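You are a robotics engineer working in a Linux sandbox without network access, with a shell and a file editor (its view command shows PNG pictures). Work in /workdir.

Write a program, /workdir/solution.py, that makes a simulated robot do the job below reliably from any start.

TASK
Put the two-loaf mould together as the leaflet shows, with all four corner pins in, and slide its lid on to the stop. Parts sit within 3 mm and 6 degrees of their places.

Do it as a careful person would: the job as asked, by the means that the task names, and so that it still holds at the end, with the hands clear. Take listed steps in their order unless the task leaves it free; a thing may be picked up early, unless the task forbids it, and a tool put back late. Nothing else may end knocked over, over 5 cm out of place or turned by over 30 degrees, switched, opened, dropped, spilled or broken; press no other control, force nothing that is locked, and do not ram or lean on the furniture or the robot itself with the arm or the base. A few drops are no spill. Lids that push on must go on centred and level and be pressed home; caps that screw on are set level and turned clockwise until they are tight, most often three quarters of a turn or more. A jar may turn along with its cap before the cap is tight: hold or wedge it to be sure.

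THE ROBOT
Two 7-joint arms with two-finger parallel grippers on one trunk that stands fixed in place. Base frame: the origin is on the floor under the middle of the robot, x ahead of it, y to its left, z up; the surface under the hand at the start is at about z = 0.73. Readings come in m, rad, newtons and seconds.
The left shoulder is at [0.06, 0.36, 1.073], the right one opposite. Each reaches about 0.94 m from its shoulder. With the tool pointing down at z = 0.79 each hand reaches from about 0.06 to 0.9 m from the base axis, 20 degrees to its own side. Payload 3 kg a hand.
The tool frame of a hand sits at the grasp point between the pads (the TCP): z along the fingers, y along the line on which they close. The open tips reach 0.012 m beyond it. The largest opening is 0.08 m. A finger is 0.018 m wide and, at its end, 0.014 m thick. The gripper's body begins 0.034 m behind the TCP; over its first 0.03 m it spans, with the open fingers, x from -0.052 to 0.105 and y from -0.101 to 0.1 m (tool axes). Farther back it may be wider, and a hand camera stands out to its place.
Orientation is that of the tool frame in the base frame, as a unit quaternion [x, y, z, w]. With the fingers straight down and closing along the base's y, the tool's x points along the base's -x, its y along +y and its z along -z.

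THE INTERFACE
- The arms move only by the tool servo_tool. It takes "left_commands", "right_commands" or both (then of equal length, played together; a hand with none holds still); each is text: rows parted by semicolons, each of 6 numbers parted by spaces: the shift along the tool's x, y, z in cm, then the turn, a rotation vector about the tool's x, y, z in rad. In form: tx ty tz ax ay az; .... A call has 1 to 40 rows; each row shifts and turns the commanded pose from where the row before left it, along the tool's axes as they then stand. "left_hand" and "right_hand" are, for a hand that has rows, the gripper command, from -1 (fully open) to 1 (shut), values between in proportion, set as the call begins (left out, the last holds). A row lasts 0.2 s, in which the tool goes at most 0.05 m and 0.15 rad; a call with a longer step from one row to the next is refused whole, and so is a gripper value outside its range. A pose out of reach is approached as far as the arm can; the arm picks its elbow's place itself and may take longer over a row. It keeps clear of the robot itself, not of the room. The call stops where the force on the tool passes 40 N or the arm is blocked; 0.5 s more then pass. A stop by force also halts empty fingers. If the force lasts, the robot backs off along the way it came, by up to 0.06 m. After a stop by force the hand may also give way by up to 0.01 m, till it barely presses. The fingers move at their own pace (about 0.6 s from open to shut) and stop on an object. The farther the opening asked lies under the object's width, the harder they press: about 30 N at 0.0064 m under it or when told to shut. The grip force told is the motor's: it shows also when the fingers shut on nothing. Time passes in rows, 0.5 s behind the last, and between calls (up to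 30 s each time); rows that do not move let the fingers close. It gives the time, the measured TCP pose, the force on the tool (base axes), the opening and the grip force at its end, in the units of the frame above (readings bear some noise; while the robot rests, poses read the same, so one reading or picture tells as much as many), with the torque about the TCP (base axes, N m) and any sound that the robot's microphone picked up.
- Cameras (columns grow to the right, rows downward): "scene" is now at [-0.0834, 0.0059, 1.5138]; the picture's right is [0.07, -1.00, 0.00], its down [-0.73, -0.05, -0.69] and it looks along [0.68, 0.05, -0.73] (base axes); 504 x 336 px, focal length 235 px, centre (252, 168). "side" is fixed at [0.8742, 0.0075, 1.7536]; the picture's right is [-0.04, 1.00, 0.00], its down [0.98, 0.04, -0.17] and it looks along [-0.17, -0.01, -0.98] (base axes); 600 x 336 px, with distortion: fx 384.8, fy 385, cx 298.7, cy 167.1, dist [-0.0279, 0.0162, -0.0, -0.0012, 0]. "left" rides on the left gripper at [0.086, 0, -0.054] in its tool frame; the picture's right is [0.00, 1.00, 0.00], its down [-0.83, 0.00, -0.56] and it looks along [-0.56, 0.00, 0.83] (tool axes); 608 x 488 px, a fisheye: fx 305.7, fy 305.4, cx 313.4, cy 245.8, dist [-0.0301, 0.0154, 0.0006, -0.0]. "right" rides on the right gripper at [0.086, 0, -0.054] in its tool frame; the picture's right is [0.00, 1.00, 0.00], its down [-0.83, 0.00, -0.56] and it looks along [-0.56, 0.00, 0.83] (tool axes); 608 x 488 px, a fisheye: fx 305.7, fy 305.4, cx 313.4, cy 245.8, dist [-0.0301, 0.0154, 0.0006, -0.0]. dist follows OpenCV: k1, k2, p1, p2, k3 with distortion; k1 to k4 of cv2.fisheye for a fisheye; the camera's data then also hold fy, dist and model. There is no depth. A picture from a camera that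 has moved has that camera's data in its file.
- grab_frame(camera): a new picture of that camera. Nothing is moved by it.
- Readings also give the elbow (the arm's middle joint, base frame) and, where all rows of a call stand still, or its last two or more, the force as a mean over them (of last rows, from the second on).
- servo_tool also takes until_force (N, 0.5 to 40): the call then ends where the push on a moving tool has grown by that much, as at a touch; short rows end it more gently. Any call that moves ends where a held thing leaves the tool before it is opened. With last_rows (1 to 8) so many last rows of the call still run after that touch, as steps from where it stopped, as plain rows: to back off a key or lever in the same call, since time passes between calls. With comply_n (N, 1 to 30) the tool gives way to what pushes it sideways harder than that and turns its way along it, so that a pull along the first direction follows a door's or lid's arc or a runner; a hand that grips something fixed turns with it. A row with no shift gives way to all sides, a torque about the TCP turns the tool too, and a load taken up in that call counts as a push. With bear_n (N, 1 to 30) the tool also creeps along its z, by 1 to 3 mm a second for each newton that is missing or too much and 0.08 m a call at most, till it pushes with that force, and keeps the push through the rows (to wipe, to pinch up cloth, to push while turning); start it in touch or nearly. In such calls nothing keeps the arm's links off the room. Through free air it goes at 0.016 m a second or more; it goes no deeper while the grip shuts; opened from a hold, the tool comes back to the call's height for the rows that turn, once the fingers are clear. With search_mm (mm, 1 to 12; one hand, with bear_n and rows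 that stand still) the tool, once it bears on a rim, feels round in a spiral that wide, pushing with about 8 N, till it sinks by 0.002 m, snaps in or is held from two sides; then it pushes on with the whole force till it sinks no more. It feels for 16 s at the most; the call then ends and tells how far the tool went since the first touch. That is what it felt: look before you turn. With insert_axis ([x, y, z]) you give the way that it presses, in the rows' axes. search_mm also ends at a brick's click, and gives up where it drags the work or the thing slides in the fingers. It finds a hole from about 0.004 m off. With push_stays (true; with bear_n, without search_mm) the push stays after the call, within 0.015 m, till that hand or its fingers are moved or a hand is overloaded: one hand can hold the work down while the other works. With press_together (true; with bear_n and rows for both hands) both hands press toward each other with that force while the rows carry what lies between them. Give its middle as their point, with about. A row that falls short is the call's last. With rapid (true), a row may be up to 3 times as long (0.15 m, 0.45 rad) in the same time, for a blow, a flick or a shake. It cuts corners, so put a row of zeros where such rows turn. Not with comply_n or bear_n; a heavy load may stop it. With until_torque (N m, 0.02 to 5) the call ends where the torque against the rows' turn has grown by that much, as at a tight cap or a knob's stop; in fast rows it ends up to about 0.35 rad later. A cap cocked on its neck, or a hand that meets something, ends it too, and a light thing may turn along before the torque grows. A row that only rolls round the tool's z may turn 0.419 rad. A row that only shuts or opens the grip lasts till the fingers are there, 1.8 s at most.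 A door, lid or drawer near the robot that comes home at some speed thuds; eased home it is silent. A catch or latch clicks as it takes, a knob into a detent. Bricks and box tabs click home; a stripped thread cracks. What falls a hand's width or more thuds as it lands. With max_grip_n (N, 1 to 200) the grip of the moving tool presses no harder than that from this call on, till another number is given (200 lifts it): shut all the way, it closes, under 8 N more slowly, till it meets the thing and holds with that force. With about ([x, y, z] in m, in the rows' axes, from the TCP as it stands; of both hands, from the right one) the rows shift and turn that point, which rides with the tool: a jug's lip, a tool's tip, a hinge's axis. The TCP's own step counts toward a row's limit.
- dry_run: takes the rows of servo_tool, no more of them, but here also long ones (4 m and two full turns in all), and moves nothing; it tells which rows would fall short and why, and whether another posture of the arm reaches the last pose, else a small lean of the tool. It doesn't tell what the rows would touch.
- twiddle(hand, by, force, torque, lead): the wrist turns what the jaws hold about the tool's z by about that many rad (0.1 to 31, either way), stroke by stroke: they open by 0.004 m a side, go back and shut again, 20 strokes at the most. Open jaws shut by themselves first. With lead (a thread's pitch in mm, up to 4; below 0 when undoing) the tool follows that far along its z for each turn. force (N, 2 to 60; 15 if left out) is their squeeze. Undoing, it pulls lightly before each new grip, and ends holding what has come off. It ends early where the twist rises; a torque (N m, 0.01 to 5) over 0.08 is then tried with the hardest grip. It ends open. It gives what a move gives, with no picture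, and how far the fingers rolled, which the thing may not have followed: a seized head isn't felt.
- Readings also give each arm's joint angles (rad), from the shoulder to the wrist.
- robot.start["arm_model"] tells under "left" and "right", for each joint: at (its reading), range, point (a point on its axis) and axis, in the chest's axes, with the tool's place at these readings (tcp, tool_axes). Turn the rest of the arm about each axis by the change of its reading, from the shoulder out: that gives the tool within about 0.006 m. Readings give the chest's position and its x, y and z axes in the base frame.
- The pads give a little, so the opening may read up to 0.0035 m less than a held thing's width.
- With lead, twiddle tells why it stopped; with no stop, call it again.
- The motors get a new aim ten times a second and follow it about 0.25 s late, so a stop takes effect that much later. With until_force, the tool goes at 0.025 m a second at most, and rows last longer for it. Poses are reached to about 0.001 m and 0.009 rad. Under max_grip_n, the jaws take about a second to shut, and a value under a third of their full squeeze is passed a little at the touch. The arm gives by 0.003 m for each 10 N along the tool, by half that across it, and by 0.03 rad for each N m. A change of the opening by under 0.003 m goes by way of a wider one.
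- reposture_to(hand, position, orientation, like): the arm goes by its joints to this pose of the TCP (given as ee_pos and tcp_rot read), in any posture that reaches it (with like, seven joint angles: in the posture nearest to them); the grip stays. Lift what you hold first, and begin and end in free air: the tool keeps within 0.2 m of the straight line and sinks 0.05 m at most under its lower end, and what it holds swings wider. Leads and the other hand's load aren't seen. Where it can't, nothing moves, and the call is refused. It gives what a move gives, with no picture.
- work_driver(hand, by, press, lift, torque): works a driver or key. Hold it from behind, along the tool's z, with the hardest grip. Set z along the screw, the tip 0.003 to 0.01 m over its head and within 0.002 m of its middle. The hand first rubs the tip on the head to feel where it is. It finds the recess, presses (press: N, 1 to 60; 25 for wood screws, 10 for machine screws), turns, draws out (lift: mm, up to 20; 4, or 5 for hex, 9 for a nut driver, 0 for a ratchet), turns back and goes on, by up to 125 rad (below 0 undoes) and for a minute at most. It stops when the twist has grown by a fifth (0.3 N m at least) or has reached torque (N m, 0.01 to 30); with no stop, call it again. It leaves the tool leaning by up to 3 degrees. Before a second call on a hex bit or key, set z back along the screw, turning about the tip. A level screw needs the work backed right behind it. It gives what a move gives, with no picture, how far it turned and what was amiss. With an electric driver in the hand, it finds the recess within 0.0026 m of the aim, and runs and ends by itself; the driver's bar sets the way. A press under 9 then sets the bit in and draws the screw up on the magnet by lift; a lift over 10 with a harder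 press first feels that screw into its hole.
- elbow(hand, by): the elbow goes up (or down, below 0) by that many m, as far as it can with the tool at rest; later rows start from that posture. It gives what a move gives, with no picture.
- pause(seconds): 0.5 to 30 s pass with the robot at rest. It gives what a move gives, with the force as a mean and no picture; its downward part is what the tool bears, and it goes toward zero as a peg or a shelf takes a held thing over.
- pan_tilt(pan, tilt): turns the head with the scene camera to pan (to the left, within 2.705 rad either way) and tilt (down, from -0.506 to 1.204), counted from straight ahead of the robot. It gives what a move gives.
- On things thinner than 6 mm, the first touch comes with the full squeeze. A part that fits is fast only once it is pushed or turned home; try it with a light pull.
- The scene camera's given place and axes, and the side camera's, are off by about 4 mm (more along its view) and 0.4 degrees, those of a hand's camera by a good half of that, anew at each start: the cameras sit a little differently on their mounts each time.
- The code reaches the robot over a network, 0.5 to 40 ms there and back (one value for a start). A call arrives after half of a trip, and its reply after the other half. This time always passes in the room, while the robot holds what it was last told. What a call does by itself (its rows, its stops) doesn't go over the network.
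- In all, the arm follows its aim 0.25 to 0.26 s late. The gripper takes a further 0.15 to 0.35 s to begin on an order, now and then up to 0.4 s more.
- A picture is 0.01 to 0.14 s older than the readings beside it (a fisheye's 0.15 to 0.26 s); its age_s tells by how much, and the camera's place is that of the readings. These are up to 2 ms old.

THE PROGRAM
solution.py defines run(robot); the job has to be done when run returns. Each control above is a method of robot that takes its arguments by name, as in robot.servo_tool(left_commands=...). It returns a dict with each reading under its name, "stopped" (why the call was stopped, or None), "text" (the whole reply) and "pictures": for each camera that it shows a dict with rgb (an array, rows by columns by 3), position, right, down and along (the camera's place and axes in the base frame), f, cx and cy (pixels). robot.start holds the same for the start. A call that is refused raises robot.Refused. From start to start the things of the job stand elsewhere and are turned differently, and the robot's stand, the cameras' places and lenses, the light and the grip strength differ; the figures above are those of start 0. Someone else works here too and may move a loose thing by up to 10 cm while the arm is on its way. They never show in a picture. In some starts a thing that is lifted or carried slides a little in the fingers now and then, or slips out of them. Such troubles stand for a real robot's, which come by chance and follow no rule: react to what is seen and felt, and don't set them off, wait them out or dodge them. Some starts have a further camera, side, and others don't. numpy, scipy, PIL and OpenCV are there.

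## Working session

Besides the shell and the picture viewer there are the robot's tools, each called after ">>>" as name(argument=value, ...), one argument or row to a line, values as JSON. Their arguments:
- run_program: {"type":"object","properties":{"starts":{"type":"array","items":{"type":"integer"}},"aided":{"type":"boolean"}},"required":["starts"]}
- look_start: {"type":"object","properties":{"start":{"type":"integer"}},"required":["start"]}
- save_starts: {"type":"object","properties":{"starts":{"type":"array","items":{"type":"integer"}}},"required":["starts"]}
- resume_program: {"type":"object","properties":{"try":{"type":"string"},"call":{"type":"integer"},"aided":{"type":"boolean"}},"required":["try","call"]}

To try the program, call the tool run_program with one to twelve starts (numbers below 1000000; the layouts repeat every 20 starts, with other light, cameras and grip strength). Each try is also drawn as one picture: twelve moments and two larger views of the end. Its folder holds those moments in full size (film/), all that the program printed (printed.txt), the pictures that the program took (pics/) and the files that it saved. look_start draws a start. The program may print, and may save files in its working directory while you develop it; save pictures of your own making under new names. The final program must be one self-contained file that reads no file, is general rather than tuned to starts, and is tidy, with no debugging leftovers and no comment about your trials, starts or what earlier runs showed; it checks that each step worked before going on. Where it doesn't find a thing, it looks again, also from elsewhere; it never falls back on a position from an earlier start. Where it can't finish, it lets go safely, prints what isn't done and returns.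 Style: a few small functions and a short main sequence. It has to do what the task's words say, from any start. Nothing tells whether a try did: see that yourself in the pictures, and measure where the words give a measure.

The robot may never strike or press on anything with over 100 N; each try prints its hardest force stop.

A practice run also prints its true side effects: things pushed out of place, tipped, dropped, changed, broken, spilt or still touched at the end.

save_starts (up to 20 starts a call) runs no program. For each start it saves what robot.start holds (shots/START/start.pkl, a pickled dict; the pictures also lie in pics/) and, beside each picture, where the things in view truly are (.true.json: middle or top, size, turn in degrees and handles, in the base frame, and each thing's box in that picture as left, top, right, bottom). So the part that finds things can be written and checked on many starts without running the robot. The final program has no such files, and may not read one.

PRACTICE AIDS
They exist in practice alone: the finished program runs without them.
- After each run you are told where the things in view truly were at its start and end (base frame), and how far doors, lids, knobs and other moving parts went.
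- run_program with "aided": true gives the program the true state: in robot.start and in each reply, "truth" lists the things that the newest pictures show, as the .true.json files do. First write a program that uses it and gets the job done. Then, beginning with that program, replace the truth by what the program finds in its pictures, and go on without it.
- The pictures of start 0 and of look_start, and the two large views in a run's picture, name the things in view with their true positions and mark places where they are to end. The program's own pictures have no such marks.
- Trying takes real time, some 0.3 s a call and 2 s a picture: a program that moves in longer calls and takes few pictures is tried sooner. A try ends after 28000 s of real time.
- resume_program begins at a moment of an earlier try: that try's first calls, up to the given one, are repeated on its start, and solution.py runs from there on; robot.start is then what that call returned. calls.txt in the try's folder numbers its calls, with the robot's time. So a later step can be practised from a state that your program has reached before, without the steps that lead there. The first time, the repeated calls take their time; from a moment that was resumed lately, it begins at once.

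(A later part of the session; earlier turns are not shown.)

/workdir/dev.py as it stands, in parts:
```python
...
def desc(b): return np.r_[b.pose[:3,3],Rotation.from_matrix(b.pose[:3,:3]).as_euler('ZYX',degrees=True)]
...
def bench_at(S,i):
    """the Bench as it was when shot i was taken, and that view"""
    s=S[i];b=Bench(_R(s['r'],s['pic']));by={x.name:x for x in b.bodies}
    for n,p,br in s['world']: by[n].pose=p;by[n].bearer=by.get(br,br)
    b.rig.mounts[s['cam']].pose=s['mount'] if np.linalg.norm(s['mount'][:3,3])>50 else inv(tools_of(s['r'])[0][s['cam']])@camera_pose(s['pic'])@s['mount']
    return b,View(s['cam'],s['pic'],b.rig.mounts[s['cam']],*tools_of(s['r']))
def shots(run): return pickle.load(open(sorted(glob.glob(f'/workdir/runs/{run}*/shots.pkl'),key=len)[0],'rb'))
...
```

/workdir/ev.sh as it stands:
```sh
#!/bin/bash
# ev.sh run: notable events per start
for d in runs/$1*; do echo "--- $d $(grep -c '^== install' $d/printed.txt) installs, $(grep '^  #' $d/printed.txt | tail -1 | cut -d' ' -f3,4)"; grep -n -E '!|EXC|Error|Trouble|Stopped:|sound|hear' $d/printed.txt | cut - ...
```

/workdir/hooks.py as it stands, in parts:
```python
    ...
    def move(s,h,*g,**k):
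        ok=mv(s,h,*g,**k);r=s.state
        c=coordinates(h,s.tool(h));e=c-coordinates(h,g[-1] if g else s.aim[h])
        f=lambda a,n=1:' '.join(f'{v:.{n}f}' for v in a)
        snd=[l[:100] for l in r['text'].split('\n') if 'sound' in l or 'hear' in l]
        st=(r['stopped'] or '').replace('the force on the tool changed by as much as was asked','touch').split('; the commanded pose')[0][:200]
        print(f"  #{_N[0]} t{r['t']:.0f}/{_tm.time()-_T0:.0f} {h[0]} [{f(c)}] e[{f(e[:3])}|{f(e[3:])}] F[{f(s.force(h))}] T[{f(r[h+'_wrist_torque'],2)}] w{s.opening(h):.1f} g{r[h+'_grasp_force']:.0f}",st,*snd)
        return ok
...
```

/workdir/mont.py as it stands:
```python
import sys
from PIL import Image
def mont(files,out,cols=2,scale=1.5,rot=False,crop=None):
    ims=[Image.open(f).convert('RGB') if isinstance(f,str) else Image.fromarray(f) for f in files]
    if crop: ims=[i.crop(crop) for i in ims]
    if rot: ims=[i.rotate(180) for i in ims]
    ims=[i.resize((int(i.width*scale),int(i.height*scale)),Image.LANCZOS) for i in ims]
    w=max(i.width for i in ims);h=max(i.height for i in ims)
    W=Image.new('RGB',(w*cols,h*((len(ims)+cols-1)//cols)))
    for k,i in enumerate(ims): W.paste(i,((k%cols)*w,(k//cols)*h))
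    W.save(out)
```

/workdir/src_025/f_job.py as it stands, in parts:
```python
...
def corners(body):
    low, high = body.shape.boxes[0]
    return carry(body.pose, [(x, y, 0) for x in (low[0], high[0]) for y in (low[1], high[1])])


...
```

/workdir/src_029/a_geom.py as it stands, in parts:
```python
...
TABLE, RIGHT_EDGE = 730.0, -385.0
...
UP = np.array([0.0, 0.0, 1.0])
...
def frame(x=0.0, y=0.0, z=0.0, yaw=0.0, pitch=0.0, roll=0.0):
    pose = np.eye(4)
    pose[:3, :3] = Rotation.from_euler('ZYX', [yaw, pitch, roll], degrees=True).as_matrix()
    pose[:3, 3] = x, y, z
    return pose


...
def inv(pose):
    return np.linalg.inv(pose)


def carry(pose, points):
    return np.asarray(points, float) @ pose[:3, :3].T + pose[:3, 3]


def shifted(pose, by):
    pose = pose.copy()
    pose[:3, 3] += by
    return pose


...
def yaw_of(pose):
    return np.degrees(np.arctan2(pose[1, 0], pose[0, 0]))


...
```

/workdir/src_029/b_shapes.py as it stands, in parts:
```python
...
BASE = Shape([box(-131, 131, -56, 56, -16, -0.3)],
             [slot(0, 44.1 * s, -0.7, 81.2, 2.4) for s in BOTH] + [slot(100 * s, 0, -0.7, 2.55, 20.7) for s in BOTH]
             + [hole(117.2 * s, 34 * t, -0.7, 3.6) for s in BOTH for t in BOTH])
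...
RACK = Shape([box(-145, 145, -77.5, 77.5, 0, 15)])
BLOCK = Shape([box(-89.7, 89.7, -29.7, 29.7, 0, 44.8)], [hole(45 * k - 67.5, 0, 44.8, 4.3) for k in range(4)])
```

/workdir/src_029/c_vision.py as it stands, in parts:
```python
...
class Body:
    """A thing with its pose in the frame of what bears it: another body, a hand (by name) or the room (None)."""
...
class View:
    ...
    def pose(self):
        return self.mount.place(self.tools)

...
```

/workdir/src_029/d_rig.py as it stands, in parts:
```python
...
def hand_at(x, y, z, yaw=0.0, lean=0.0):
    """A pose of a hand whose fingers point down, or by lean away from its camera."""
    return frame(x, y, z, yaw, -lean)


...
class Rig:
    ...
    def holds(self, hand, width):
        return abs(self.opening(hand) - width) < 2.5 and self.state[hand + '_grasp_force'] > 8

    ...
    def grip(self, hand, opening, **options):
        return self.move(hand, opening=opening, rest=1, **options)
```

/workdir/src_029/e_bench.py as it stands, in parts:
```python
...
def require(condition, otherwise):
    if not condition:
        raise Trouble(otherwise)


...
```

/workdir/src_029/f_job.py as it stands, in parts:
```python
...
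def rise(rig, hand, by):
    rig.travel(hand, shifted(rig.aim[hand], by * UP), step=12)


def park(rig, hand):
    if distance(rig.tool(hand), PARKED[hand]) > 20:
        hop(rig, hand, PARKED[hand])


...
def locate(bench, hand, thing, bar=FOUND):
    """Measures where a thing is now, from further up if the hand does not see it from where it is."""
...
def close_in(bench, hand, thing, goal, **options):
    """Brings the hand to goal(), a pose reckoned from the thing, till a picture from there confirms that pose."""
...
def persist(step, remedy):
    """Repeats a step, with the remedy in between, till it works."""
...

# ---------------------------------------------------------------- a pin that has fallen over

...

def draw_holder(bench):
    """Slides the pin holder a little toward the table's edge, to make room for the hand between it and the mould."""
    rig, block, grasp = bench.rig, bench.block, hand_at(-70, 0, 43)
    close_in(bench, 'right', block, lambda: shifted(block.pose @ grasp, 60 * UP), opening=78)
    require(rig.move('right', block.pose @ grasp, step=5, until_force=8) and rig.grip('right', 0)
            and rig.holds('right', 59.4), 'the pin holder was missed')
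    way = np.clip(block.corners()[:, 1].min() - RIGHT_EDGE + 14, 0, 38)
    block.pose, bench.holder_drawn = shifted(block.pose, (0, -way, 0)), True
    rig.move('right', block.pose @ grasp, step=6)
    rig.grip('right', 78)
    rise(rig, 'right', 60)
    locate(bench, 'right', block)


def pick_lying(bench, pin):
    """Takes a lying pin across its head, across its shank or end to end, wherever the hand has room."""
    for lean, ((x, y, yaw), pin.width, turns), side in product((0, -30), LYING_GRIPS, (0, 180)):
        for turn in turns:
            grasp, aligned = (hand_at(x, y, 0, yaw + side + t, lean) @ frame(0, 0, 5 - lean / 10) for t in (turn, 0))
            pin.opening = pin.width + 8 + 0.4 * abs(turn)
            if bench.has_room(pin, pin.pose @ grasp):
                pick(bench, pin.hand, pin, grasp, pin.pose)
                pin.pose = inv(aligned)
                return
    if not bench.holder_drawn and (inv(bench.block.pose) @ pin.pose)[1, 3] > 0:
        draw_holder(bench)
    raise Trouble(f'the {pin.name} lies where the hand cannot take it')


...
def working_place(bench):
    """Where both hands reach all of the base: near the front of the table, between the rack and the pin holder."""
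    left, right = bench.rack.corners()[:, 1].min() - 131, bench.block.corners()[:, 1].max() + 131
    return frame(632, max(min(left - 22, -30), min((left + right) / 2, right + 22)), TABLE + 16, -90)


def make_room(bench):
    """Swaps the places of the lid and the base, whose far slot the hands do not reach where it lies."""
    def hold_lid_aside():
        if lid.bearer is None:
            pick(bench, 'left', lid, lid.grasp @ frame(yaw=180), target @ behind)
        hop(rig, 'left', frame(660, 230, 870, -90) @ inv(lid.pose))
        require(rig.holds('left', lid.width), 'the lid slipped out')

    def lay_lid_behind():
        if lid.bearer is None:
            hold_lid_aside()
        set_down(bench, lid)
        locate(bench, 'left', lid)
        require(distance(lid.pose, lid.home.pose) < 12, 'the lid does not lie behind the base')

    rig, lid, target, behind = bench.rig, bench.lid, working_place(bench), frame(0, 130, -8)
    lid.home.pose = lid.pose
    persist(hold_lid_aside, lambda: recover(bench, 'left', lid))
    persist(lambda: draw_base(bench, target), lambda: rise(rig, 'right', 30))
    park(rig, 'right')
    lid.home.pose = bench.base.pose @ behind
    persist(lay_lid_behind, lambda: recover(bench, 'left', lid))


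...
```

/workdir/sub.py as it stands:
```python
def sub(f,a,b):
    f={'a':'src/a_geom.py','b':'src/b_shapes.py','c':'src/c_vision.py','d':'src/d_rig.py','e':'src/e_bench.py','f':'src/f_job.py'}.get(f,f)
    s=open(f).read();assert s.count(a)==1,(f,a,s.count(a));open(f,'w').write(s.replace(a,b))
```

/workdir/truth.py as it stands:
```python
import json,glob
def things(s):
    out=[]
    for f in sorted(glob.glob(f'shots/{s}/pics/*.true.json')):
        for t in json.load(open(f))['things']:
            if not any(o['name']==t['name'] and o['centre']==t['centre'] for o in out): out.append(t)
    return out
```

```bash
cd /workdir && cat > clr.py <<'E'
from dev import *
from truth import things
def poly(P,hx,hy): return carry(P,[(-hx,-hy,0),(hx,-hy,0),(hx,hy,0),(-hx,hy,0)])[:,:2]
def gap(A,B):
    best=-1e9
    for P,Q in ((A,B),(B,A)):
        for i in range(4):
            e=P[(i+1)%4]-P[i];n=np.array([e[1],-e[0]])/np.linalg.norm(e);best=max(best,((Q-P[i])@n).min())
    return best
class B: pass
def layout(s):
    T={t['name']:t for t in things(s)}
    b=B()
    for k,n,sh in (('base','black mould base',BASE),('rack','slotted holder',RACK),('block','pin holder',BLOCK)):
        if n not in T: return None
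        t=T[n];yaw=[v for kk,v in t.items() if 'turn' in kk or 'yaw' in kk][0]
        setattr(b,k,Body(k,sh,frame(*np.array(t['centre'][:2])*1000,746,yaw)))
    return b
if __name__=='__main__':
  for s in range(20):
    b=layout(s)
    if b is None: print(s,'?');continue
    g=working_place(b);a=np.r_[b.base.pose[:2,3],yaw_of(b.base.pose)];e=np.r_[g[:2,3],-90]
    H,R=poly(b.block.pose,89.7,29.7),poly(b.rack.pose,145,77.5)
    def cl(path): 
        Ps=[poly(frame(x,y,0,w),131,56) for p,q in zip(path,path[1:]) for x,y,w in np.linspace(p,q,40)]
        return round(min(gap(P,H) for P in Ps)),round(min(gap(P,R) for P in Ps))
    print(s,a.round(),e.round(),'holder',desc(b.block)[[0,1,3]].round(),'straight',cl([a,e]))
E
python3 clr.py
```

```text
0 [834. -66. -82.] [632. -63. -90.] holder [ 771. -277.    1.] straight (43, 18)
1 [842. -77. -89.] [632. -49. -90.] holder [ 744. -304.  -17.] straight (56, 47)
2 [ 816. -109.  -95.] [632. -67. -90.] holder [ 784. -318.    8.] straight (33, 59)
3 ?
4 ?
5 [843. -77. -96.] [632. -66. -90.] holder [ 679. -303.    1.] straight (67, 34)
6 [800. -91. -91.] [632. -30. -90.] holder [ 697. -302.    6.] straight (41, 27)
7 [ 855.  -76. -105.] [632. -35. -90.] holder [ 677. -290.    3.] straight (62, 32)
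8 [846. -87. -83.] [632. -30. -90.] holder [ 664. -266.   21.] straight (2, 24)
9 ?
10 ?
11 [840. -95. -74.] [632. -30. -90.] holder [ 695. -330.    1.] straight (62, 24)
12 ?
13 ?
14 [ 820.  -80. -103.] [632. -30. -90.] holder [ 681. -294.   -2.] straight (63, 31)
15 ?
16 ?
17 [830. -83. -89.] [632. -45. -90.] holder [ 740. -330.   -2.] straight (87, 46)
18 [837. -52. -90.] [632. -42. -90.] holder [ 739. -283.    8.] straight (58, 31)
19 [833. -86. -71.] [632. -41. -90.] holder [ 730. -324.   -2.] straight (69, 34)
```

```bash
cd /workdir && python3 - <<'E'
from sub import sub
s=open('src/f_job.py').read()
a=s.index('def draw_holder');b=s.index('def pick_lying')
s=s[:a]+s[b:]
new='''def draw_holder(bench):
    """Slides the pin holder a little toward the table's edge, once at most, to make room between it and the mould."""
    if bench.holder_drawn:
        return
    rig, block, grasp = bench.rig, bench.block, hand_at(-70, 0, 43)
    close_in(bench, 'right', block, lambda: shifted(block.pose @ grasp, 60 * UP), opening=78)
    if rig.move('right', block.pose @ grasp, step=5, until_force=8) and rig.grip('right', 0):
        bench.holder_drawn = rig.holds('right', 59.4)
    if bench.holder_drawn:
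        block.pose = shifted(block.pose, (0, -np.clip(block.corners()[:, 1].min() - RIGHT_EDGE + 14, 0, 36), 0))
        rig.move('right', block.pose @ grasp, step=6)
    rig.grip('right', 78)
    rise(rig, 'right', 60)
    locate(bench, 'right', block)
    require(bench.holder_drawn, 'the pin holder was missed')


'''
k=s.index('# ---------------------------------------------------------------- a pin that has fallen over')
s=s[:k]+new+s[k:]
open('src/f_job.py','w').write(s)
sub('f',"    if not bench.holder_drawn and (inv(bench.block.pose) @ pin.pose)[1, 3] > 0:","    if (inv(bench.block.pose) @ pin.pose)[1, 3] > 0:")
sub('f',"""    lid.home.pose = lid.pose
    persist(hold_lid_aside""","""    if bench.block.corners()[:, 1].max() > bench.base.corners()[:, 1].min():     # the base would brush the holder
        persist(lambda: draw_holder(bench), lambda: rise(rig, 'right', 30))
        park(rig, 'right')
    lid.home.pose = lid.pose
    persist(hold_lid_aside""")
E
./build.sh dev; awk 'length>120{print FILENAME": "FNR}' src/*.py; diff src_029/f_job.py src/f_job.py; cat hooks.py | head -70
python3 - <<'E'
import sys;sys.path.insert(0,'/workdir')
from dev import *
for d in sorted(glob.glob('runs/025_start*')+glob.glob('runs/020_start*')):
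    S=shots(d[5:]);b,v=bench_at(S,2)
    print(int(d.split('start')[1])%20,round(b.block.corners()[:,1].max()-b.base.corners()[:,1].min()),end='; ')
E
```

```text
231,238d230
< # ---------------------------------------------------------------- a pin that has fallen over
< 
< LYING_GRIPS = [     # place and turn of the hand, width held, and how far the shutting fingers may have to turn the pin
<     ((0, 0, 0), 15.6, (0, 20, -20)),
<     *[((x, 0, 0), 5.8, (0, 22, -22, 45, -45)) for x in (36, 46)],
<     *[((20, y, 90), 68, (0,)) for y in (0, 5.5, -5.5)]]
< 
< 
240c232,234
<     """Slides the pin holder a little toward the table's edge, to make room for the hand between it and the mould."""
---
>     """Slides the pin holder a little toward the table's edge, once at most, to make room between it and the mould."""
>     if bench.holder_drawn:
>         return
243,247c237,241
<     require(rig.move('right', block.pose @ grasp, step=5, until_force=8) and rig.grip('right', 0)
<             and rig.holds('right', 59.4), 'the pin holder was missed')
<     way = np.clip(block.corners()[:, 1].min() - RIGHT_EDGE + 14, 0, 38)
<     block.pose, bench.holder_drawn = shifted(block.pose, (0, -way, 0)), True
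<     rig.move('right', block.pose @ grasp, step=6)
---
>     if rig.move('right', block.pose @ grasp, step=5, until_force=8) and rig.grip('right', 0):
>         bench.holder_drawn = rig.holds('right', 59.4)
>     if bench.holder_drawn:
>         block.pose = shifted(block.pose, (0, -np.clip(block.corners()[:, 1].min() - RIGHT_EDGE + 14, 0, 36), 0))
>         rig.move('right', block.pose @ grasp, step=6)
250a245,253
>     require(bench.holder_drawn, 'the pin holder was missed')
> 
> 
> # ---------------------------------------------------------------- a pin that has fallen over
> 
> LYING_GRIPS = [     # place and turn of the hand, width held, and how far the shutting fingers may have to turn the pin
>     ((0, 0, 0), 15.6, (0, 20, -20)),
>     *[((x, 0, 0), 5.8, (0, 22, -22, 45, -45)) for x in (36, 46)],
>     *[((20, y, 90), 68, (0,)) for y in (0, 5.5, -5.5)]]
263c266
<     if not bench.holder_drawn and (inv(bench.block.pose) @ pin.pose)[1, 3] > 0:
---
>     if (inv(bench.block.pose) @ pin.pose)[1, 3] > 0:
331a335,337
>     if bench.block.corners()[:, 1].max() > bench.base.corners()[:, 1].min():     # the base would brush the holder
>         persist(lambda: draw_holder(bench), lambda: rise(rig, 'right', 30))
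>         park(rig, 'right')


# ---- dev-only logging
import pickle as _pk, os as _os, time as _tm, traceback as _tb
_SHOTS=[];_B=[None];_N=[0];_T0=_tm.time();_TRUE={}
def _truth(t):
    if not t: return
    t=t['things'] if isinstance(t,dict) else t
    for x in t:
        p=np.array(x['centre'])*1000;L=_TRUE.setdefault(x['name'],[])
        if not any(np.linalg.norm(p-q)<2.5 and abs(wrap(x['yaw']-y))<2 and abs(x['tilt']-tl)<2 for q,y,tl in L):
            if _N[0]>7 or L and x['name'].split()[-1] in('base','lid','holder'): print(f"      TRUE {x['name']} {p} yaw {x['yaw']} tilt {x['tilt']}")
            L.append((p,x['yaw'],x['tilt']))
def _wrap():
    mv,lk,bi,sp=Rig.move,Rig.look,Bench.__init__,Bench.spot
    def init(s,r): bi(s,r);_B[0]=s
    def move(s,h,*g,**k):
        ok=mv(s,h,*g,**k);r=s.state
        c=coordinates(h,s.tool(h));e=c-coordinates(h,g[-1] if g else s.aim[h])
        f=lambda a,n=1:' '.join(f'{v:.{n}f}' for v in a)
        snd=[l[:100] for l in r['text'].split('\n') if 'sound' in l or 'hear' in l]
        st=(r['stopped'] or '').replace('the force on the tool changed by as much as was asked','touch').split('; the commanded pose')[0][:200]
        print(f"  #{_N[0]} t{r['t']:.0f}/{_tm.time()-_T0:.0f} {h[0]} [{f(c)}] e[{f(e[:3])}|{f(e[3:])}] F[{f(s.force(h))}] T[{f(r[h+'_wrist_torque'],2)}] w{s.opening(h):.1f} g{r[h+'_grasp_force']:.0f}",st,*snd)
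        return ok
    def look(s,h):
        s.settle();rb=s.robot;got={}
        class P:
            def __getattr__(_,n): return getattr(rb,n)
            def grab_frame(_,**k): got['r']=rb.grab_frame(**k);return got['r']
        s.robot=P()
        try: v=lk(s,h)
        finally: s.robot=rb
        v.index=len(_SHOTS);v.truth=got['r'].get('truth')
        _SHOTS.append(dict(cam=h,call=_N[0],pic=got['r']['pictures'][h],truth=v.truth,mount=s.mounts[h].pose.copy(),
            world=[(b.name,b.pose,getattr(b.bearer,'name',b.bearer)) for b in _B[0].bodies],r={k:x for k,x in s.state.items() if k not in('pictures','arm_model')}))
        print(f'  shot {v.index} {h} #{_N[0]}');_truth(v.truth)
        return v
    rf,ins=Bench.refine,Bench.inspect
    def refine(s,v,b,*a,**k):
        p=b.pose;q=rf(s,v,b,*a,**k);print(f'    refine {b.name} {q:.2f}',untwist(inv(p)@b.pose),'->',untwist(b.pose)[[0,1,5]] if b.bearer is None else '');return q
    def inspect(s,v,b):
        p=b.pose;r=ins(s,v,b);d=untwist(b.pose@inv(p));print('  HELD' if np.abs(d).max()<2.5 else '  !SLID',b.name,d);return r
    Rig.move,Rig.look,Bench.__init__,Bench.refine,Bench.inspect=move,look,init,refine,inspect
    def ti(s,*a): Exception.__init__(s,*a);print('  !TROUBLE',*a)
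    Trouble.__init__=ti
    G=globals()
    def traced(n,show):
        f=G[n]
        def g(*a,**k):
            if not show: print('==',n,*[x.name for x in a if isinstance(x,Body)])
            r=f(*a,**k)
            if show: print('  ',n,show(r,*a))
            return r
        G[n]=g
    for n in ('install','survey','make_room','recover','withdraw'): traced(n,None)
    traced('lead',lambda r,*a:r)
    sg=Bench.sight
    def sight(s,v,p,seat):
        r=sg(s,v,p,seat);print('   sight',p.name,('ok' if p.pose is seat.pose else '!PROUD') if r else '!NO');return r
    Bench.sight=sight
class _Count:
    def __init__(s,r): s._r=r;s.start=r.start;s.Refused=r.Refused
    def __getattr__(s,n):
        f=getattr(s._r,n)
        def g(**k): _N[0]+=1;return f(**k)
        return g
_wrap()
_run=run
def run(robot):
    np.set_printoptions(precision=2,suppress=True,linewidth=170)
16 -27; 3 -29; 4 -16; 5 -58; 6 -40; 7 -38; 8 19; 9 -27; 10 -28; 11 -63; 12 -37; 13 -52; 14 -40; 15 -38; 16 -27; 17 -82; 18 -58; 19 -62; 0 -42; 1 -41; 2 -32; 3 -29; 4 -17; 5 -57; 
```

>>> run_program(
  starts=[108,128,148,90,91,92,93,94,95,96,97,104],
  aided=true,
)

```text
start 108: the program ran to its end; ended at 513 s after 286 calls; force stops 1, the hardest at 40 N; side effects: none; picture: runs/030_start108/film.png
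truly, at the start (base frame, m): black mould base middle [0.846, -0.087, 0.738], turned -83.0 degrees; black sliding lid middle [0.692, -0.009, 0.747], turned -92.0 degrees; long mould side middle [0.714, 0.227, 0.776], turned 3.0 degrees; short mould end middle [0.624, 0.153, 0.775], turned 3.0 degrees; long mould side middle [0.712, 0.271, 0.776], turned 3.0 degrees; short mould end middle [0.812, 0.162, 0.775], turned 3.0 degrees; copper divider middle [0.717, 0.166, 0.769], turned 3.0 degrees; brass corner pin middle [0.601, -0.29, 0.771], turned -69.0 degrees; brass corner pin middle [0.643, -0.274, 0.771], turned -69.0 degrees; brass corner pin middle [0.685, -0.257, 0.771], turned -69.0 degrees; brass corner pin middle [0.727, -0.241, 0.771], turned -69.0 degrees; pin holder middle [0.664, -0.266, 0.752], turned 21.0 degrees; slotted holder middle [0.715, 0.21, 0.745], turned 3.0 degrees; red press bar middle [0.75, 0.338, 0.76], turned 0.0 degrees; grey clamp plate middle [0.75, 0.406, 0.76], turned 0.0 degrees; white nozzle middle [0.657, 0.48, 0.75], turned -90.0 degrees
truly, at the end (base frame, m): black mould base middle [0.632, -0.034, 0.738], turned -90.0 degrees; black sliding lid middle [0.633, -0.034, 0.825], turned -90.0 degrees; long mould side middle [0.67, -0.033, 0.776], turned 90.0 degrees; short mould end middle [0.631, 0.08, 0.775], turned -180.0 degrees; long mould side middle [0.593, -0.034, 0.776], turned -90.0 degrees; short mould end middle [0.632, -0.147, 0.775], turned 0.0 degrees; copper divider middle [0.631, -0.034, 0.78], turned 0.0 degrees; brass corner pin middle [0.665, 0.084, 0.77], turned 1.0 degrees; brass corner pin middle [0.598, 0.084, 0.77], turned 0.0 degrees; brass corner pin middle [0.666, -0.151, 0.77], turned 0.0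 degrees; brass corner pin middle [0.598, -0.151, 0.77], turned 0.0 degrees; white nozzle middle [0.657, 0.48, 0.75], turned -90.0 degrees; pin holder middle [0.665, -0.301, 0.752], turned 21.0 degrees; white nozzle middle [0.657, 0.535, 0.75], turned -90.0 degrees; grey clamp plate middle [0.75, 0.406, 0.76], turned 0.0 degrees; red press bar middle [0.75, 0.338, 0.76], turned 0.0 degrees

start 128: the program ran to its end; ended at 510 s after 283 calls; force stops 0; side effects: none; picture: runs/030_start128/film.png
truly, at the start (base frame, m): black mould base middle [0.846, -0.087, 0.738], turned -83.0 degrees; black sliding lid middle [0.692, -0.009, 0.747], turned -92.0 degrees; long mould side middle [0.714, 0.227, 0.776], turned 3.0 degrees; short mould end middle [0.624, 0.153, 0.775], turned 3.0 degrees; long mould side middle [0.712, 0.271, 0.776], turned 3.0 degrees; short mould end middle [0.812, 0.162, 0.775], turned 3.0 degrees; copper divider middle [0.717, 0.166, 0.769], turned 3.0 degrees; brass corner pin middle [0.601, -0.29, 0.771], turned -69.0 degrees; brass corner pin middle [0.643, -0.274, 0.771], turned -69.0 degrees; brass corner pin middle [0.685, -0.257, 0.771], turned -69.0 degrees; brass corner pin middle [0.727, -0.241, 0.771], turned -69.0 degrees; pin holder middle [0.664, -0.266, 0.752], turned 21.0 degrees; slotted holder middle [0.715, 0.21, 0.745], turned 3.0 degrees; red press bar middle [0.75, 0.338, 0.76], turned 0.0 degrees; grey clamp plate middle [0.75, 0.406, 0.76], turned 0.0 degrees; white nozzle middle [0.657, 0.48, 0.75], turned -90.0 degrees
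truly, at the end (base frame, m): black mould base middle [0.632, -0.033, 0.738], turned -90.0 degrees; black sliding lid middle [0.632, -0.032, 0.825], turned -90.0 degrees; long mould side middle [0.671, -0.032, 0.776], turned 90.0 degrees; short mould end middle [0.631, 0.081, 0.775], turned -180.0 degrees; long mould side middle [0.593, -0.032, 0.776], turned -90.0 degrees; short mould end middle [0.633, -0.146, 0.775], turned 0.0 degrees; copper divider middle [0.632, -0.033, 0.78], turned 0.0 degrees; brass corner pin middle [0.665, 0.085, 0.77], turned 0.0 degrees; brass corner pin middle [0.597, 0.085, 0.77], turned 0.0 degrees; brass corner pin middle [0.666, -0.15, 0.77], turned 0.0 degrees; brass corner pin middle [0.599, -0.15, 0.77], turned 0.0 degrees; white nozzle middle [0.657, 0.48, 0.75], turned -90.0 degrees; pin holder middle [0.665, -0.301, 0.752], turned 21.0 degrees; white nozzle middle [0.657, 0.535, 0.75], turned -90.0 degrees; grey clamp plate middle [0.75, 0.406, 0.76], turned 0.0 degrees; red press bar middle [0.75, 0.338, 0.76], turned 0.0 degrees

start 148: the program ran to its end; ended at 510 s after 288 calls; force stops 0; side effects: none; picture: runs/030_start148/film.png
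truly, at the start (base frame, m): black mould base middle [0.846, -0.087, 0.738], turned -83.0 degrees; black sliding lid middle [0.692, -0.009, 0.747], turned -92.0 degrees; long mould side middle [0.714, 0.228, 0.776], turned 3.0 degrees; short mould end middle [0.624, 0.153, 0.775], turned 3.0 degrees; long mould side middle [0.712, 0.272, 0.776], turned 3.0 degrees; short mould end middle [0.812, 0.162, 0.775], turned 3.0 degrees; copper divider middle [0.717, 0.166, 0.769], turned 3.0 degrees; brass corner pin middle [0.601, -0.29, 0.771], turned -69.0 degrees; brass corner pin middle [0.643, -0.273, 0.771], turned -69.0 degrees; brass corner pin middle [0.685, -0.257, 0.771], turned -69.0 degrees; brass corner pin middle [0.727, -0.241, 0.771], turned -69.0 degrees; pin holder middle [0.664, -0.265, 0.752], turned 21.0 degrees; slotted holder middle [0.715, 0.211, 0.745], turned 3.0 degrees; red press bar middle [0.75, 0.338, 0.76], turned 0.0 degrees; grey clamp plate middle [0.75, 0.406, 0.76], turned 0.0 degrees; white nozzle middle [0.657, 0.48, 0.75], turned -90.0 degrees
truly, at the end (base frame, m): black mould base middle [0.632, -0.032, 0.738], turned -89.0 degrees; black sliding lid middle [0.632, -0.033, 0.825], turned -89.0 degrees; long mould side middle [0.671, -0.031, 0.776], turned 91.0 degrees; short mould end middle [0.631, 0.082, 0.775], turned -179.0 degrees; long mould side middle [0.593, -0.032, 0.776], turned -89.0 degrees; short mould end middle [0.634, -0.145, 0.775], turned 0.0 degrees; copper divider middle [0.632, -0.032, 0.78], turned 0.0 degrees; brass corner pin middle [0.665, 0.086, 0.77], turned 1.0 degrees; brass corner pin middle [0.597, 0.085, 0.77], turned 0.0 degrees; brass corner pin middle [0.668, -0.149, 0.77], turned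 1.0 degrees; brass corner pin middle [0.6, -0.149, 0.77], turned 0.0 degrees; pin holder middle [0.664, -0.3, 0.752], turned 21.0 degrees; grey clamp plate middle [0.75, 0.406, 0.76], turned 0.0 degrees; red press bar middle [0.75, 0.338, 0.76], turned 0.0 degrees; ribbed drying board middle [0.75, 0.44, 0.742], turned -90.0 degrees; brass thumb nut middle [0.765, 0.48, 0.75], turned -90.0 degrees

start 90: the program ran to its end; ended at 506 s after 277 calls; force stops 0; side effects: none; picture: runs/030_start90/film.png
truly, at the start (base frame, m): black mould base middle [0.815, -0.081, 0.738], turned -97.0 degrees; black sliding lid middle [0.647, -0.115, 0.747], turned -94.0 degrees; long mould side middle [0.811, 0.193, 0.776], turned 5.0 degrees; short mould end middle [0.723, 0.116, 0.775], turned 5.0 degrees; long mould side middle [0.808, 0.237, 0.776], turned 5.0 degrees; short mould end middle [0.911, 0.131, 0.775], turned 5.0 degrees; copper divider middle [0.816, 0.131, 0.769], turned 5.0 degrees; brass corner pin middle [0.621, -0.279, 0.771], turned -102.0 degrees; brass corner pin middle [0.665, -0.288, 0.771], turned -102.0 degrees; brass corner pin middle [0.709, -0.297, 0.771], turned -102.0 degrees; brass corner pin middle [0.753, -0.306, 0.771], turned -102.0 degrees; pin holder middle [0.687, -0.292, 0.752], turned -12.0 degrees; white nozzle middle [0.657, 0.535, 0.75], turned -90.0 degrees; white nozzle middle [0.657, 0.48, 0.75], turned -90.0 degrees; steel barrel middle [0.78, 0.925, 0.776], turned -90.0 degrees; brass thumb nut middle [0.765, 0.48, 0.75], turned -90.0 degrees
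truly, at the end (base frame, m): black mould base middle [0.633, -0.064, 0.738], turned -90.0 degrees; black sliding lid middle [0.633, -0.064, 0.825], turned -90.0 degrees; long mould side middle [0.671, -0.064, 0.776], turned 90.0 degrees; short mould end middle [0.632, 0.049, 0.775], turned -179.0 degrees; long mould side middle [0.593, -0.065, 0.776], turned -90.0 degrees; short mould end middle [0.633, -0.178, 0.775], turned 0.0 degrees; copper divider middle [0.633, -0.064, 0.78], turned 0.0 degrees; brass corner pin middle [0.666, 0.054, 0.77], turned 1.0 degrees; brass corner pin middle [0.598, 0.053, 0.77], turned 0.0 degrees; brass corner pin middle [0.667, -0.182, 0.77], turned 0.0 degrees; brass corner pin middle [0.599, -0.182, 0.77], turned 1.0 degrees; white nozzle middle [0.657, 0.48, 0.75], turned -90.0 degrees; white nozzle middle [0.657, 0.535, 0.75], turned -90.0 degrees; pin holder middle [0.687, -0.293, 0.752], turned -11.0 degrees; grey clamp plate middle [0.75, 0.406, 0.76], turned 0.0 degrees; red press bar middle [0.75, 0.338, 0.76], turned 0.0 degrees

start 91: the program ran to its end; ended at 496 s after 280 calls; force stops 0; side effects: none; picture: runs/030_start91/film.png
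truly, at the start (base frame, m): black mould base middle [0.84, -0.095, 0.738], turned -74.0 degrees; black sliding lid middle [0.643, -0.118, 0.747], turned -81.0 degrees; long mould side middle [0.747, 0.222, 0.776], turned 1.0 degrees; short mould end middle [0.654, 0.15, 0.775], turned 1.0 degrees; long mould side middle [0.746, 0.266, 0.776], turned 1.0 degrees; short mould end middle [0.842, 0.154, 0.775], turned 1.0 degrees; copper divider middle [0.748, 0.16, 0.769], turned 1.0 degrees; brass corner pin middle [0.627, -0.331, 0.771], turned -89.0 degrees; brass corner pin middle [0.672, -0.33, 0.771], turned -89.0 degrees; brass corner pin middle [0.717, -0.33, 0.771], turned -89.0 degrees; brass corner pin middle [0.762, -0.329, 0.771], turned -89.0 degrees; pin holder middle [0.695, -0.33, 0.752], turned 1.0 degrees; white nozzle middle [0.657, 0.535, 0.75], turned -90.0 degrees; white nozzle middle [0.657, 0.48, 0.75], turned -90.0 degrees; steel barrel middle [0.78, 0.925, 0.776], turned -90.0 degrees; brass thumb nut middle [0.765, 0.48, 0.75], turned -90.0 degrees
truly, at the end (base frame, m): black mould base middle [0.631, -0.038, 0.738], turned -90.0 degrees; black sliding lid middle [0.632, -0.039, 0.825], turned -90.0 degrees; long mould side middle [0.67, -0.038, 0.776], turned 90.0 degrees; short mould end middle [0.631, 0.075, 0.775], turned -180.0 degrees; long mould side middle [0.593, -0.038, 0.776], turned -90.0 degrees; short mould end middle [0.632, -0.152, 0.775], turned 0.0 degrees; copper divider middle [0.631, -0.039, 0.78], turned 0.0 degrees; brass corner pin middle [0.665, 0.08, 0.77], turned 0.0 degrees; brass corner pin middle [0.597, 0.079, 0.77], turned 0.0 degrees; brass corner pin middle [0.665, -0.156, 0.77], turned 0.0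 degrees; brass corner pin middle [0.598, -0.156, 0.77], turned 1.0 degrees; white nozzle middle [0.657, 0.48, 0.75], turned -90.0 degrees; pin holder middle [0.695, -0.33, 0.752], turned 1.0 degrees; white nozzle middle [0.657, 0.535, 0.75], turned -90.0 degrees; grey clamp plate middle [0.75, 0.406, 0.76], turned 0.0 degrees; red press bar middle [0.75, 0.338, 0.76], turned 0.0 degrees

start 92: the program ran to its end; ended at 551 s after 316 calls; force stops 0; side effects: none; picture: runs/030_start92/film.png
truly, at the start (base frame, m): black mould base middle [0.811, -0.075, 0.738], turned -94.0 degrees; black sliding lid middle [0.658, -0.075, 0.747], turned -95.0 degrees; long mould side middle [0.81, 0.218, 0.776], turned 6.0 degrees; short mould end middle [0.723, 0.139, 0.775], turned 6.0 degrees; long mould side middle [0.805, 0.262, 0.776], turned 6.0 degrees; short mould end middle [0.91, 0.158, 0.775], turned 6.0 degrees; copper divider middle [0.816, 0.157, 0.769], turned 6.0 degrees; brass corner pin middle [0.756, -0.279, 0.771], turned -100.0 degrees; brass corner pin middle [0.8, -0.286, 0.771], turned -100.0 degrees; brass corner pin middle [0.845, -0.294, 0.771], turned -100.0 degrees; brass corner pin middle [0.889, -0.301, 0.771], turned -100.0 degrees; red press bar middle [0.75, 0.338, 0.76], turned 0.0 degrees; grey clamp plate middle [0.75, 0.406, 0.76], turned 0.0 degrees; slotted holder middle [0.811, 0.202, 0.745], turned 6.0 degrees; pin holder middle [0.823, -0.29, 0.752], turned -10.0 degrees; white nozzle middle [0.657, 0.48, 0.75], turned -90.0 degrees
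truly, at the end (base frame, m): black mould base middle [0.632, -0.049, 0.738], turned -90.0 degrees; black sliding lid middle [0.632, -0.048, 0.825], turned -90.0 degrees; long mould side middle [0.671, -0.048, 0.776], turned 90.0 degrees; short mould end middle [0.632, 0.065, 0.775], turned -180.0 degrees; long mould side middle [0.593, -0.048, 0.776], turned -90.0 degrees; short mould end middle [0.632, -0.162, 0.775], turned 0.0 degrees; copper divider middle [0.632, -0.049, 0.78], turned 0.0 degrees; brass corner pin middle [0.666, 0.069, 0.77], turned 0.0 degrees; brass corner pin middle [0.598, 0.069, 0.77], turned 0.0 degrees; brass corner pin middle [0.666, -0.165, 0.77], turned 6.0 degrees; brass corner pin middle [0.598, -0.166, 0.77], turned 0.0 degrees; white nozzle middle [0.657, 0.48, 0.75], turned -90.0 degrees; white nozzle middle [0.657, 0.535, 0.75], turned -90.0 degrees; grey clamp plate middle [0.75, 0.406, 0.76], turned 0.0 degrees; red press bar middle [0.75, 0.338, 0.76], turned 0.0 degrees; ribbed drying board middle [0.75, 0.44, 0.742], turned -90.0 degrees

start 93: the program ran to its end; ended at 501 s after 282 calls; force stops 1, the hardest at 40 N; side effects: none; picture: runs/030_start93/film.png
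truly, at the start (base frame, m): black mould base middle [0.808, -0.075, 0.738], turned -93.0 degrees; black sliding lid middle [0.643, -0.03, 0.747], turned -83.0 degrees; long mould side middle [0.797, 0.216, 0.776], turned 1.0 degrees; short mould end middle [0.704, 0.145, 0.775], turned 1.0 degrees; long mould side middle [0.797, 0.26, 0.776], turned 1.0 degrees; short mould end middle [0.892, 0.148, 0.775], turned 1.0 degrees; copper divider middle [0.798, 0.154, 0.769], turned 1.0 degrees; brass corner pin middle [0.627, -0.292, 0.771], turned -90.0 degrees; brass corner pin middle [0.672, -0.291, 0.771], turned -90.0 degrees; brass corner pin middle [0.717, -0.291, 0.771], turned -90.0 degrees; brass corner pin middle [0.762, -0.291, 0.771], turned -90.0 degrees; pin holder middle [0.695, -0.291, 0.752], turned 0.0 degrees; red press bar middle [0.75, 0.338, 0.76], turned 0.0 degrees; slotted holder middle [0.798, 0.199, 0.745], turned 1.0 degrees; grey clamp plate middle [0.75, 0.406, 0.76], turned 0.0 degrees; white nozzle middle [0.657, 0.48, 0.75], turned -90.0 degrees
truly, at the end (base frame, m): black mould base middle [0.632, -0.035, 0.738], turned -90.0 degrees; black sliding lid middle [0.631, -0.035, 0.825], turned -90.0 degrees; long mould side middle [0.671, -0.035, 0.776], turned 90.0 degrees; short mould end middle [0.632, 0.078, 0.775], turned 180.0 degrees; long mould side middle [0.593, -0.035, 0.776], turned -90.0 degrees; short mould end middle [0.631, -0.149, 0.775], turned 0.0 degrees; copper divider middle [0.631, -0.036, 0.78], turned 0.0 degrees; brass corner pin middle [0.666, 0.082, 0.77], turned 0.0 degrees; brass corner pin middle [0.599, 0.082, 0.77], turned 0.0 degrees; brass corner pin middle [0.665, -0.153, 0.77], turned -1.0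 degrees; brass corner pin middle [0.597, -0.153, 0.77], turned -1.0 degrees; white nozzle middle [0.657, 0.48, 0.75], turned -90.0 degrees; white nozzle middle [0.657, 0.535, 0.75], turned -90.0 degrees; pin holder middle [0.695, -0.291, 0.752], turned 0.0 degrees; grey clamp plate middle [0.75, 0.406, 0.76], turned 0.0 degrees; red press bar middle [0.75, 0.338, 0.76], turned 0.0 degrees

start 94: the program ran to its end; ended at 512 s after 284 calls; force stops 0; side effects: none; picture: runs/030_start94/film.png
truly, at the start (base frame, m): black mould base middle [0.82, -0.08, 0.738], turned -103.0 degrees; black sliding lid middle [0.63, -0.02, 0.747], turned -87.0 degrees; long mould side middle [0.734, 0.226, 0.776], turned -1.0 degrees; short mould end middle [0.639, 0.157, 0.775], turned -1.0 degrees; long mould side middle [0.735, 0.27, 0.776], turned -1.0 degrees; short mould end middle [0.827, 0.155, 0.775], turned -1.0 degrees; copper divider middle [0.733, 0.164, 0.769], turned -1.0 degrees; brass corner pin middle [0.614, -0.292, 0.771], turned -92.0 degrees; brass corner pin middle [0.659, -0.294, 0.771], turned -92.0 degrees; brass corner pin middle [0.704, -0.295, 0.771], turned -92.0 degrees; brass corner pin middle [0.749, -0.297, 0.771], turned -92.0 degrees; red press bar middle [0.75, 0.338, 0.76], turned 0.0 degrees; slotted holder middle [0.734, 0.209, 0.745], turned -1.0 degrees; grey clamp plate middle [0.75, 0.406, 0.76], turned 0.0 degrees; white nozzle middle [0.657, 0.48, 0.75], turned -90.0 degrees; pin holder middle [0.681, -0.294, 0.752], turned -2.0 degrees
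truly, at the end (base frame, m): black mould base middle [0.633, -0.03, 0.738], turned -91.0 degrees; black sliding lid middle [0.635, -0.03, 0.825], turned -91.0 degrees; long mould side middle [0.672, -0.03, 0.776], turned 89.0 degrees; short mould end middle [0.634, 0.084, 0.775], turned 180.0 degrees; long mould side middle [0.594, -0.029, 0.776], turned -91.0 degrees; short mould end middle [0.632, -0.143, 0.775], turned -1.0 degrees; copper divider middle [0.633, -0.03, 0.78], turned -1.0 degrees; brass corner pin middle [0.668, 0.087, 0.77], turned 0.0 degrees; brass corner pin middle [0.601, 0.088, 0.77], turned 0.0 degrees; brass corner pin middle [0.666, -0.147, 0.77], turned -1.0 degrees; brass corner pin middle [0.598, -0.146, 0.77], turned -1.0 degrees; white nozzle middle [0.657, 0.48, 0.75], turned -90.0 degrees; white nozzle middle [0.657, 0.535, 0.75], turned -90.0 degrees; pin holder middle [0.681, -0.295, 0.752], turned -2.0 degrees; grey clamp plate middle [0.75, 0.406, 0.76], turned 0.0 degrees; red press bar middle [0.75, 0.338, 0.76], turned 0.0 degrees

start 95: the program ran to its end; ended at 494 s after 279 calls; force stops 1, the hardest at 40 N; side effects: none; picture: runs/030_start95/film.png
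truly, at the start (base frame, m): black mould base middle [0.809, -0.083, 0.738], turned -84.0 degrees; black sliding lid middle [0.641, -0.051, 0.747], turned -83.0 degrees; long mould side middle [0.787, 0.203, 0.776], turned -7.0 degrees; short mould end middle [0.685, 0.145, 0.775], turned -7.0 degrees; long mould side middle [0.793, 0.247, 0.776], turned -7.0 degrees; short mould end middle [0.872, 0.122, 0.775], turned -7.0 degrees; copper divider middle [0.78, 0.142, 0.769], turned -7.0 degrees; brass corner pin middle [0.679, -0.328, 0.771], turned -74.0 degrees; brass corner pin middle [0.722, -0.316, 0.771], turned -74.0 degrees; brass corner pin middle [0.766, -0.304, 0.771], turned -74.0 degrees; brass corner pin middle [0.809, -0.292, 0.771], turned -74.0 degrees; pin holder middle [0.744, -0.31, 0.752], turned 16.0 degrees; red press bar middle [0.75, 0.338, 0.76], turned 0.0 degrees; grey clamp plate middle [0.75, 0.406, 0.76], turned 0.0 degrees; slotted holder middle [0.785, 0.186, 0.745], turned -7.0 degrees; white nozzle middle [0.657, 0.48, 0.75], turned -90.0 degrees
truly, at the end (base frame, m): black mould base middle [0.632, -0.058, 0.738], turned -90.0 degrees; black sliding lid middle [0.634, -0.057, 0.825], turned -90.0 degrees; long mould side middle [0.671, -0.057, 0.776], turned 90.0 degrees; short mould end middle [0.633, 0.056, 0.775], turned 180.0 degrees; long mould side middle [0.594, -0.057, 0.776], turned -90.0 degrees; short mould end middle [0.632, -0.171, 0.775], turned 0.0 degrees; copper divider middle [0.632, -0.058, 0.78], turned 0.0 degrees; brass corner pin middle [0.667, 0.06, 0.77], turned 0.0 degrees; brass corner pin middle [0.598, 0.059, 0.77], turned 0.0 degrees; brass corner pin middle [0.666, -0.175, 0.77], turned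 0.0 degrees; brass corner pin middle [0.599, -0.174, 0.77], turned -1.0 degrees; white nozzle middle [0.657, 0.48, 0.75], turned -90.0 degrees; white nozzle middle [0.657, 0.535, 0.75], turned -90.0 degrees; grey clamp plate middle [0.75, 0.406, 0.76], turned 0.0 degrees; red press bar middle [0.75, 0.338, 0.76], turned 0.0 degrees; ribbed drying board middle [0.75, 0.44, 0.742], turned -90.0 degrees

start 96: the program ran to its end; ended at 507 s after 286 calls; force stops 0; side effects: none; picture: runs/030_start96/film.png
truly, at the start (base frame, m): black mould base middle [0.81, -0.072, 0.738], turned -95.0 degrees; black sliding lid middle [0.657, -0.1, 0.747], turned -89.0 degrees; long mould side middle [0.782, 0.204, 0.776], turned -5.0 degrees; short mould end middle [0.683, 0.142, 0.775], turned -5.0 degrees; long mould side middle [0.786, 0.248, 0.776], turned -5.0 degrees; short mould end middle [0.87, 0.127, 0.775], turned -5.0 degrees; copper divider middle [0.777, 0.143, 0.769], turned -5.0 degrees; brass corner pin middle [0.756, -0.265, 0.771], turned -92.0 degrees; brass corner pin middle [0.801, -0.266, 0.771], turned -92.0 degrees; brass corner pin middle [0.846, -0.267, 0.771], turned -92.0 degrees; brass corner pin middle [0.891, -0.268, 0.771], turned -92.0 degrees; pin holder middle [0.824, -0.267, 0.752], turned -2.0 degrees; slotted holder middle [0.781, 0.188, 0.745], turned -5.0 degrees; red press bar middle [0.75, 0.338, 0.76], turned 0.0 degrees; grey clamp plate middle [0.75, 0.406, 0.76], turned 0.0 degrees; white nozzle middle [0.657, 0.48, 0.75], turned -90.0 degrees
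truly, at the end (base frame, m): black mould base middle [0.631, -0.052, 0.738], turned -90.0 degrees; black sliding lid middle [0.632, -0.051, 0.825], turned -90.0 degrees; long mould side middle [0.67, -0.051, 0.776], turned 90.0 degrees; short mould end middle [0.632, 0.062, 0.775], turned 179.0 degrees; long mould side middle [0.592, -0.051, 0.776], turned -90.0 degrees; short mould end middle [0.631, -0.165, 0.775], turned 0.0 degrees; copper divider middle [0.631, -0.052, 0.78], turned 0.0 degrees; brass corner pin middle [0.666, 0.066, 0.77], turned -1.0 degrees; brass corner pin middle [0.598, 0.066, 0.77], turned 0.0 degrees; brass corner pin middle [0.665, -0.169, 0.77], turned -1.0 degrees; brass corner pin middle [0.597, -0.168, 0.77], turned 0.0 degrees; white nozzle middle [0.657, 0.48, 0.75], turned -90.0 degrees; grey clamp plate middle [0.75, 0.406, 0.76], turned 0.0 degrees; red press bar middle [0.75, 0.338, 0.76], turned 0.0 degrees; ribbed drying board middle [0.75, 0.44, 0.742], turned -90.0 degrees; brass thumb nut middle [0.765, 0.48, 0.75], turned -90.0 degrees

start 97: the program ran to its end; ended at 495 s after 276 calls; force stops 0; side effects: none; picture: runs/030_start97/film.png
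truly, at the start (base frame, m): black mould base middle [0.83, -0.083, 0.738], turned -89.0 degrees; black sliding lid middle [0.632, -0.04, 0.747], turned -94.0 degrees; long mould side middle [0.753, 0.22, 0.776], turned -7.0 degrees; short mould end middle [0.651, 0.162, 0.775], turned -7.0 degrees; long mould side middle [0.759, 0.263, 0.776], turned -7.0 degrees; short mould end middle [0.838, 0.138, 0.775], turned -7.0 degrees; copper divider middle [0.746, 0.158, 0.769], turned -7.0 degrees; brass corner pin middle [0.672, -0.327, 0.771], turned -92.0 degrees; brass corner pin middle [0.717, -0.329, 0.771], turned -92.0 degrees; brass corner pin middle [0.762, -0.331, 0.771], turned -92.0 degrees; brass corner pin middle [0.807, -0.332, 0.771], turned -92.0 degrees; pin holder middle [0.74, -0.33, 0.752], turned -2.0 degrees; slotted holder middle [0.751, 0.203, 0.745], turned -7.0 degrees; red press bar middle [0.75, 0.338, 0.76], turned 0.0 degrees; grey clamp plate middle [0.75, 0.406, 0.76], turned 0.0 degrees; white nozzle middle [0.657, 0.48, 0.75], turned -90.0 degrees
truly, at the end (base frame, m): black mould base middle [0.631, -0.049, 0.738], turned -90.0 degrees; black sliding lid middle [0.632, -0.049, 0.825], turned -90.0 degrees; long mould side middle [0.67, -0.048, 0.776], turned 90.0 degrees; short mould end middle [0.63, 0.065, 0.775], turned -180.0 degrees; long mould side middle [0.592, -0.049, 0.776], turned -90.0 degrees; short mould end middle [0.632, -0.162, 0.775], turned 0.0 degrees; copper divider middle [0.631, -0.049, 0.78], turned 0.0 degrees; brass corner pin middle [0.664, 0.069, 0.77], turned 1.0 degrees; brass corner pin middle [0.597, 0.069, 0.77], turned 0.0 degrees; brass corner pin middle [0.666, -0.166, 0.77], turned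 0.0 degrees; brass corner pin middle [0.599, -0.166, 0.77], turned 0.0 degrees; white nozzle middle [0.657, 0.48, 0.75], turned -90.0 degrees; white nozzle middle [0.657, 0.535, 0.75], turned -90.0 degrees; grey clamp plate middle [0.75, 0.406, 0.76], turned 0.0 degrees; red press bar middle [0.75, 0.338, 0.76], turned 0.0 degrees; pin holder middle [0.74, -0.33, 0.752], turned -2.0 degrees

start 104: the program ran to its end; ended at 510 s after 290 calls; force stops 0; side effects: none; picture: runs/030_start104/film.png
truly, at the start (base frame, m): black mould base middle [0.811, -0.11, 0.738], turned -88.0 degrees; black sliding lid middle [0.638, -0.081, 0.747], turned -97.0 degrees; long mould side middle [0.765, 0.205, 0.776], turned -6.0 degrees; short mould end middle [0.665, 0.144, 0.775], turned -6.0 degrees; long mould side middle [0.77, 0.249, 0.776], turned -6.0 degrees; short mould end middle [0.852, 0.126, 0.775], turned -6.0 degrees; copper divider middle [0.759, 0.143, 0.769], turned -6.0 degrees; brass corner pin middle [0.763, -0.296, 0.771], turned -87.0 degrees; brass corner pin middle [0.808, -0.293, 0.771], turned -87.0 degrees; brass corner pin middle [0.853, -0.291, 0.771], turned -87.0 degrees; brass corner pin middle [0.898, -0.289, 0.771], turned -87.0 degrees; slotted holder middle [0.764, 0.188, 0.745], turned -6.0 degrees; red press bar middle [0.75, 0.338, 0.76], turned 0.0 degrees; grey clamp plate middle [0.75, 0.406, 0.76], turned 0.0 degrees; ribbed drying board middle [0.75, 0.44, 0.742], turned -90.0 degrees; white nozzle middle [0.657, 0.48, 0.75], turned -90.0 degrees
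truly, at the end (base frame, m): black mould base middle [0.631, -0.055, 0.738], turned -89.0 degrees; black sliding lid middle [0.63, -0.054, 0.825], turned -89.0 degrees; long mould side middle [0.67, -0.054, 0.776], turned 91.0 degrees; short mould end middle [0.63, 0.059, 0.775], turned -179.0 degrees; long mould side middle [0.593, -0.055, 0.776], turned -89.0 degrees; short mould end middle [0.632, -0.168, 0.775], turned 1.0 degrees; copper divider middle [0.631, -0.055, 0.78], turned 1.0 degrees; brass corner pin middle [0.664, 0.063, 0.77], turned 1.0 degrees; brass corner pin middle [0.597, 0.062, 0.77], turned 0.0 degrees; brass corner pin middle [0.666, -0.172, 0.77], turned 0.0 degrees; brass corner pin middle [0.599, -0.172, 0.77], turned 1.0 degrees; white nozzle middle [0.657, 0.48, 0.75], turned -90.0 degrees; white nozzle middle [0.657, 0.535, 0.75], turned -90.0 degrees; grey clamp plate middle [0.75, 0.406, 0.76], turned 0.0 degrees; red press bar middle [0.75, 0.338, 0.76], turned 0.0 degrees; ribbed drying board middle [0.75, 0.44, 0.742], turned -90.0 degrees
```

```bash
cd /workdir; cp -r src src_030; ./ev.sh 030 | cut -c1-230 | head -70
```

```text
--- runs/030_start104 10 installs, #290 t510/944
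--- runs/030_start108 10 installs, #286 t513/868
--- runs/030_start128 10 installs, #283 t510/923
--- runs/030_start148 10 installs, #288 t510/915
--- runs/030_start90 10 installs, #277 t506/879
--- runs/030_start91 10 installs, #280 t496/884
--- runs/030_start92 10 installs, #316 t551/948
353:  !TROUBLE the pin 3 did not come along
450:  !TROUBLE the divider did not come along
463:   sight divider !PROUD
--- runs/030_start93 10 installs, #282 t501/877
68:  #40 t74/129 l [761.5 -34.7 863.2 -0.4 -7.8 0.1] e[-0.3 1.9 59.9|-0.3 0.1 0.1] F[-0.2 0.2 -0.1] T[-0.02 -0.02 0.01] w0.0 g21 stopped in row 12 (left hand): the held thing left the tool h
69:  !TROUBLE the left hand was stopped on its way
--- runs/030_start94 10 installs, #284 t512/913
--- runs/030_start95 10 installs, #279 t494/883
--- runs/030_start96 10 installs, #286 t507/889
--- runs/030_start97 10 installs, #276 t495/936
```

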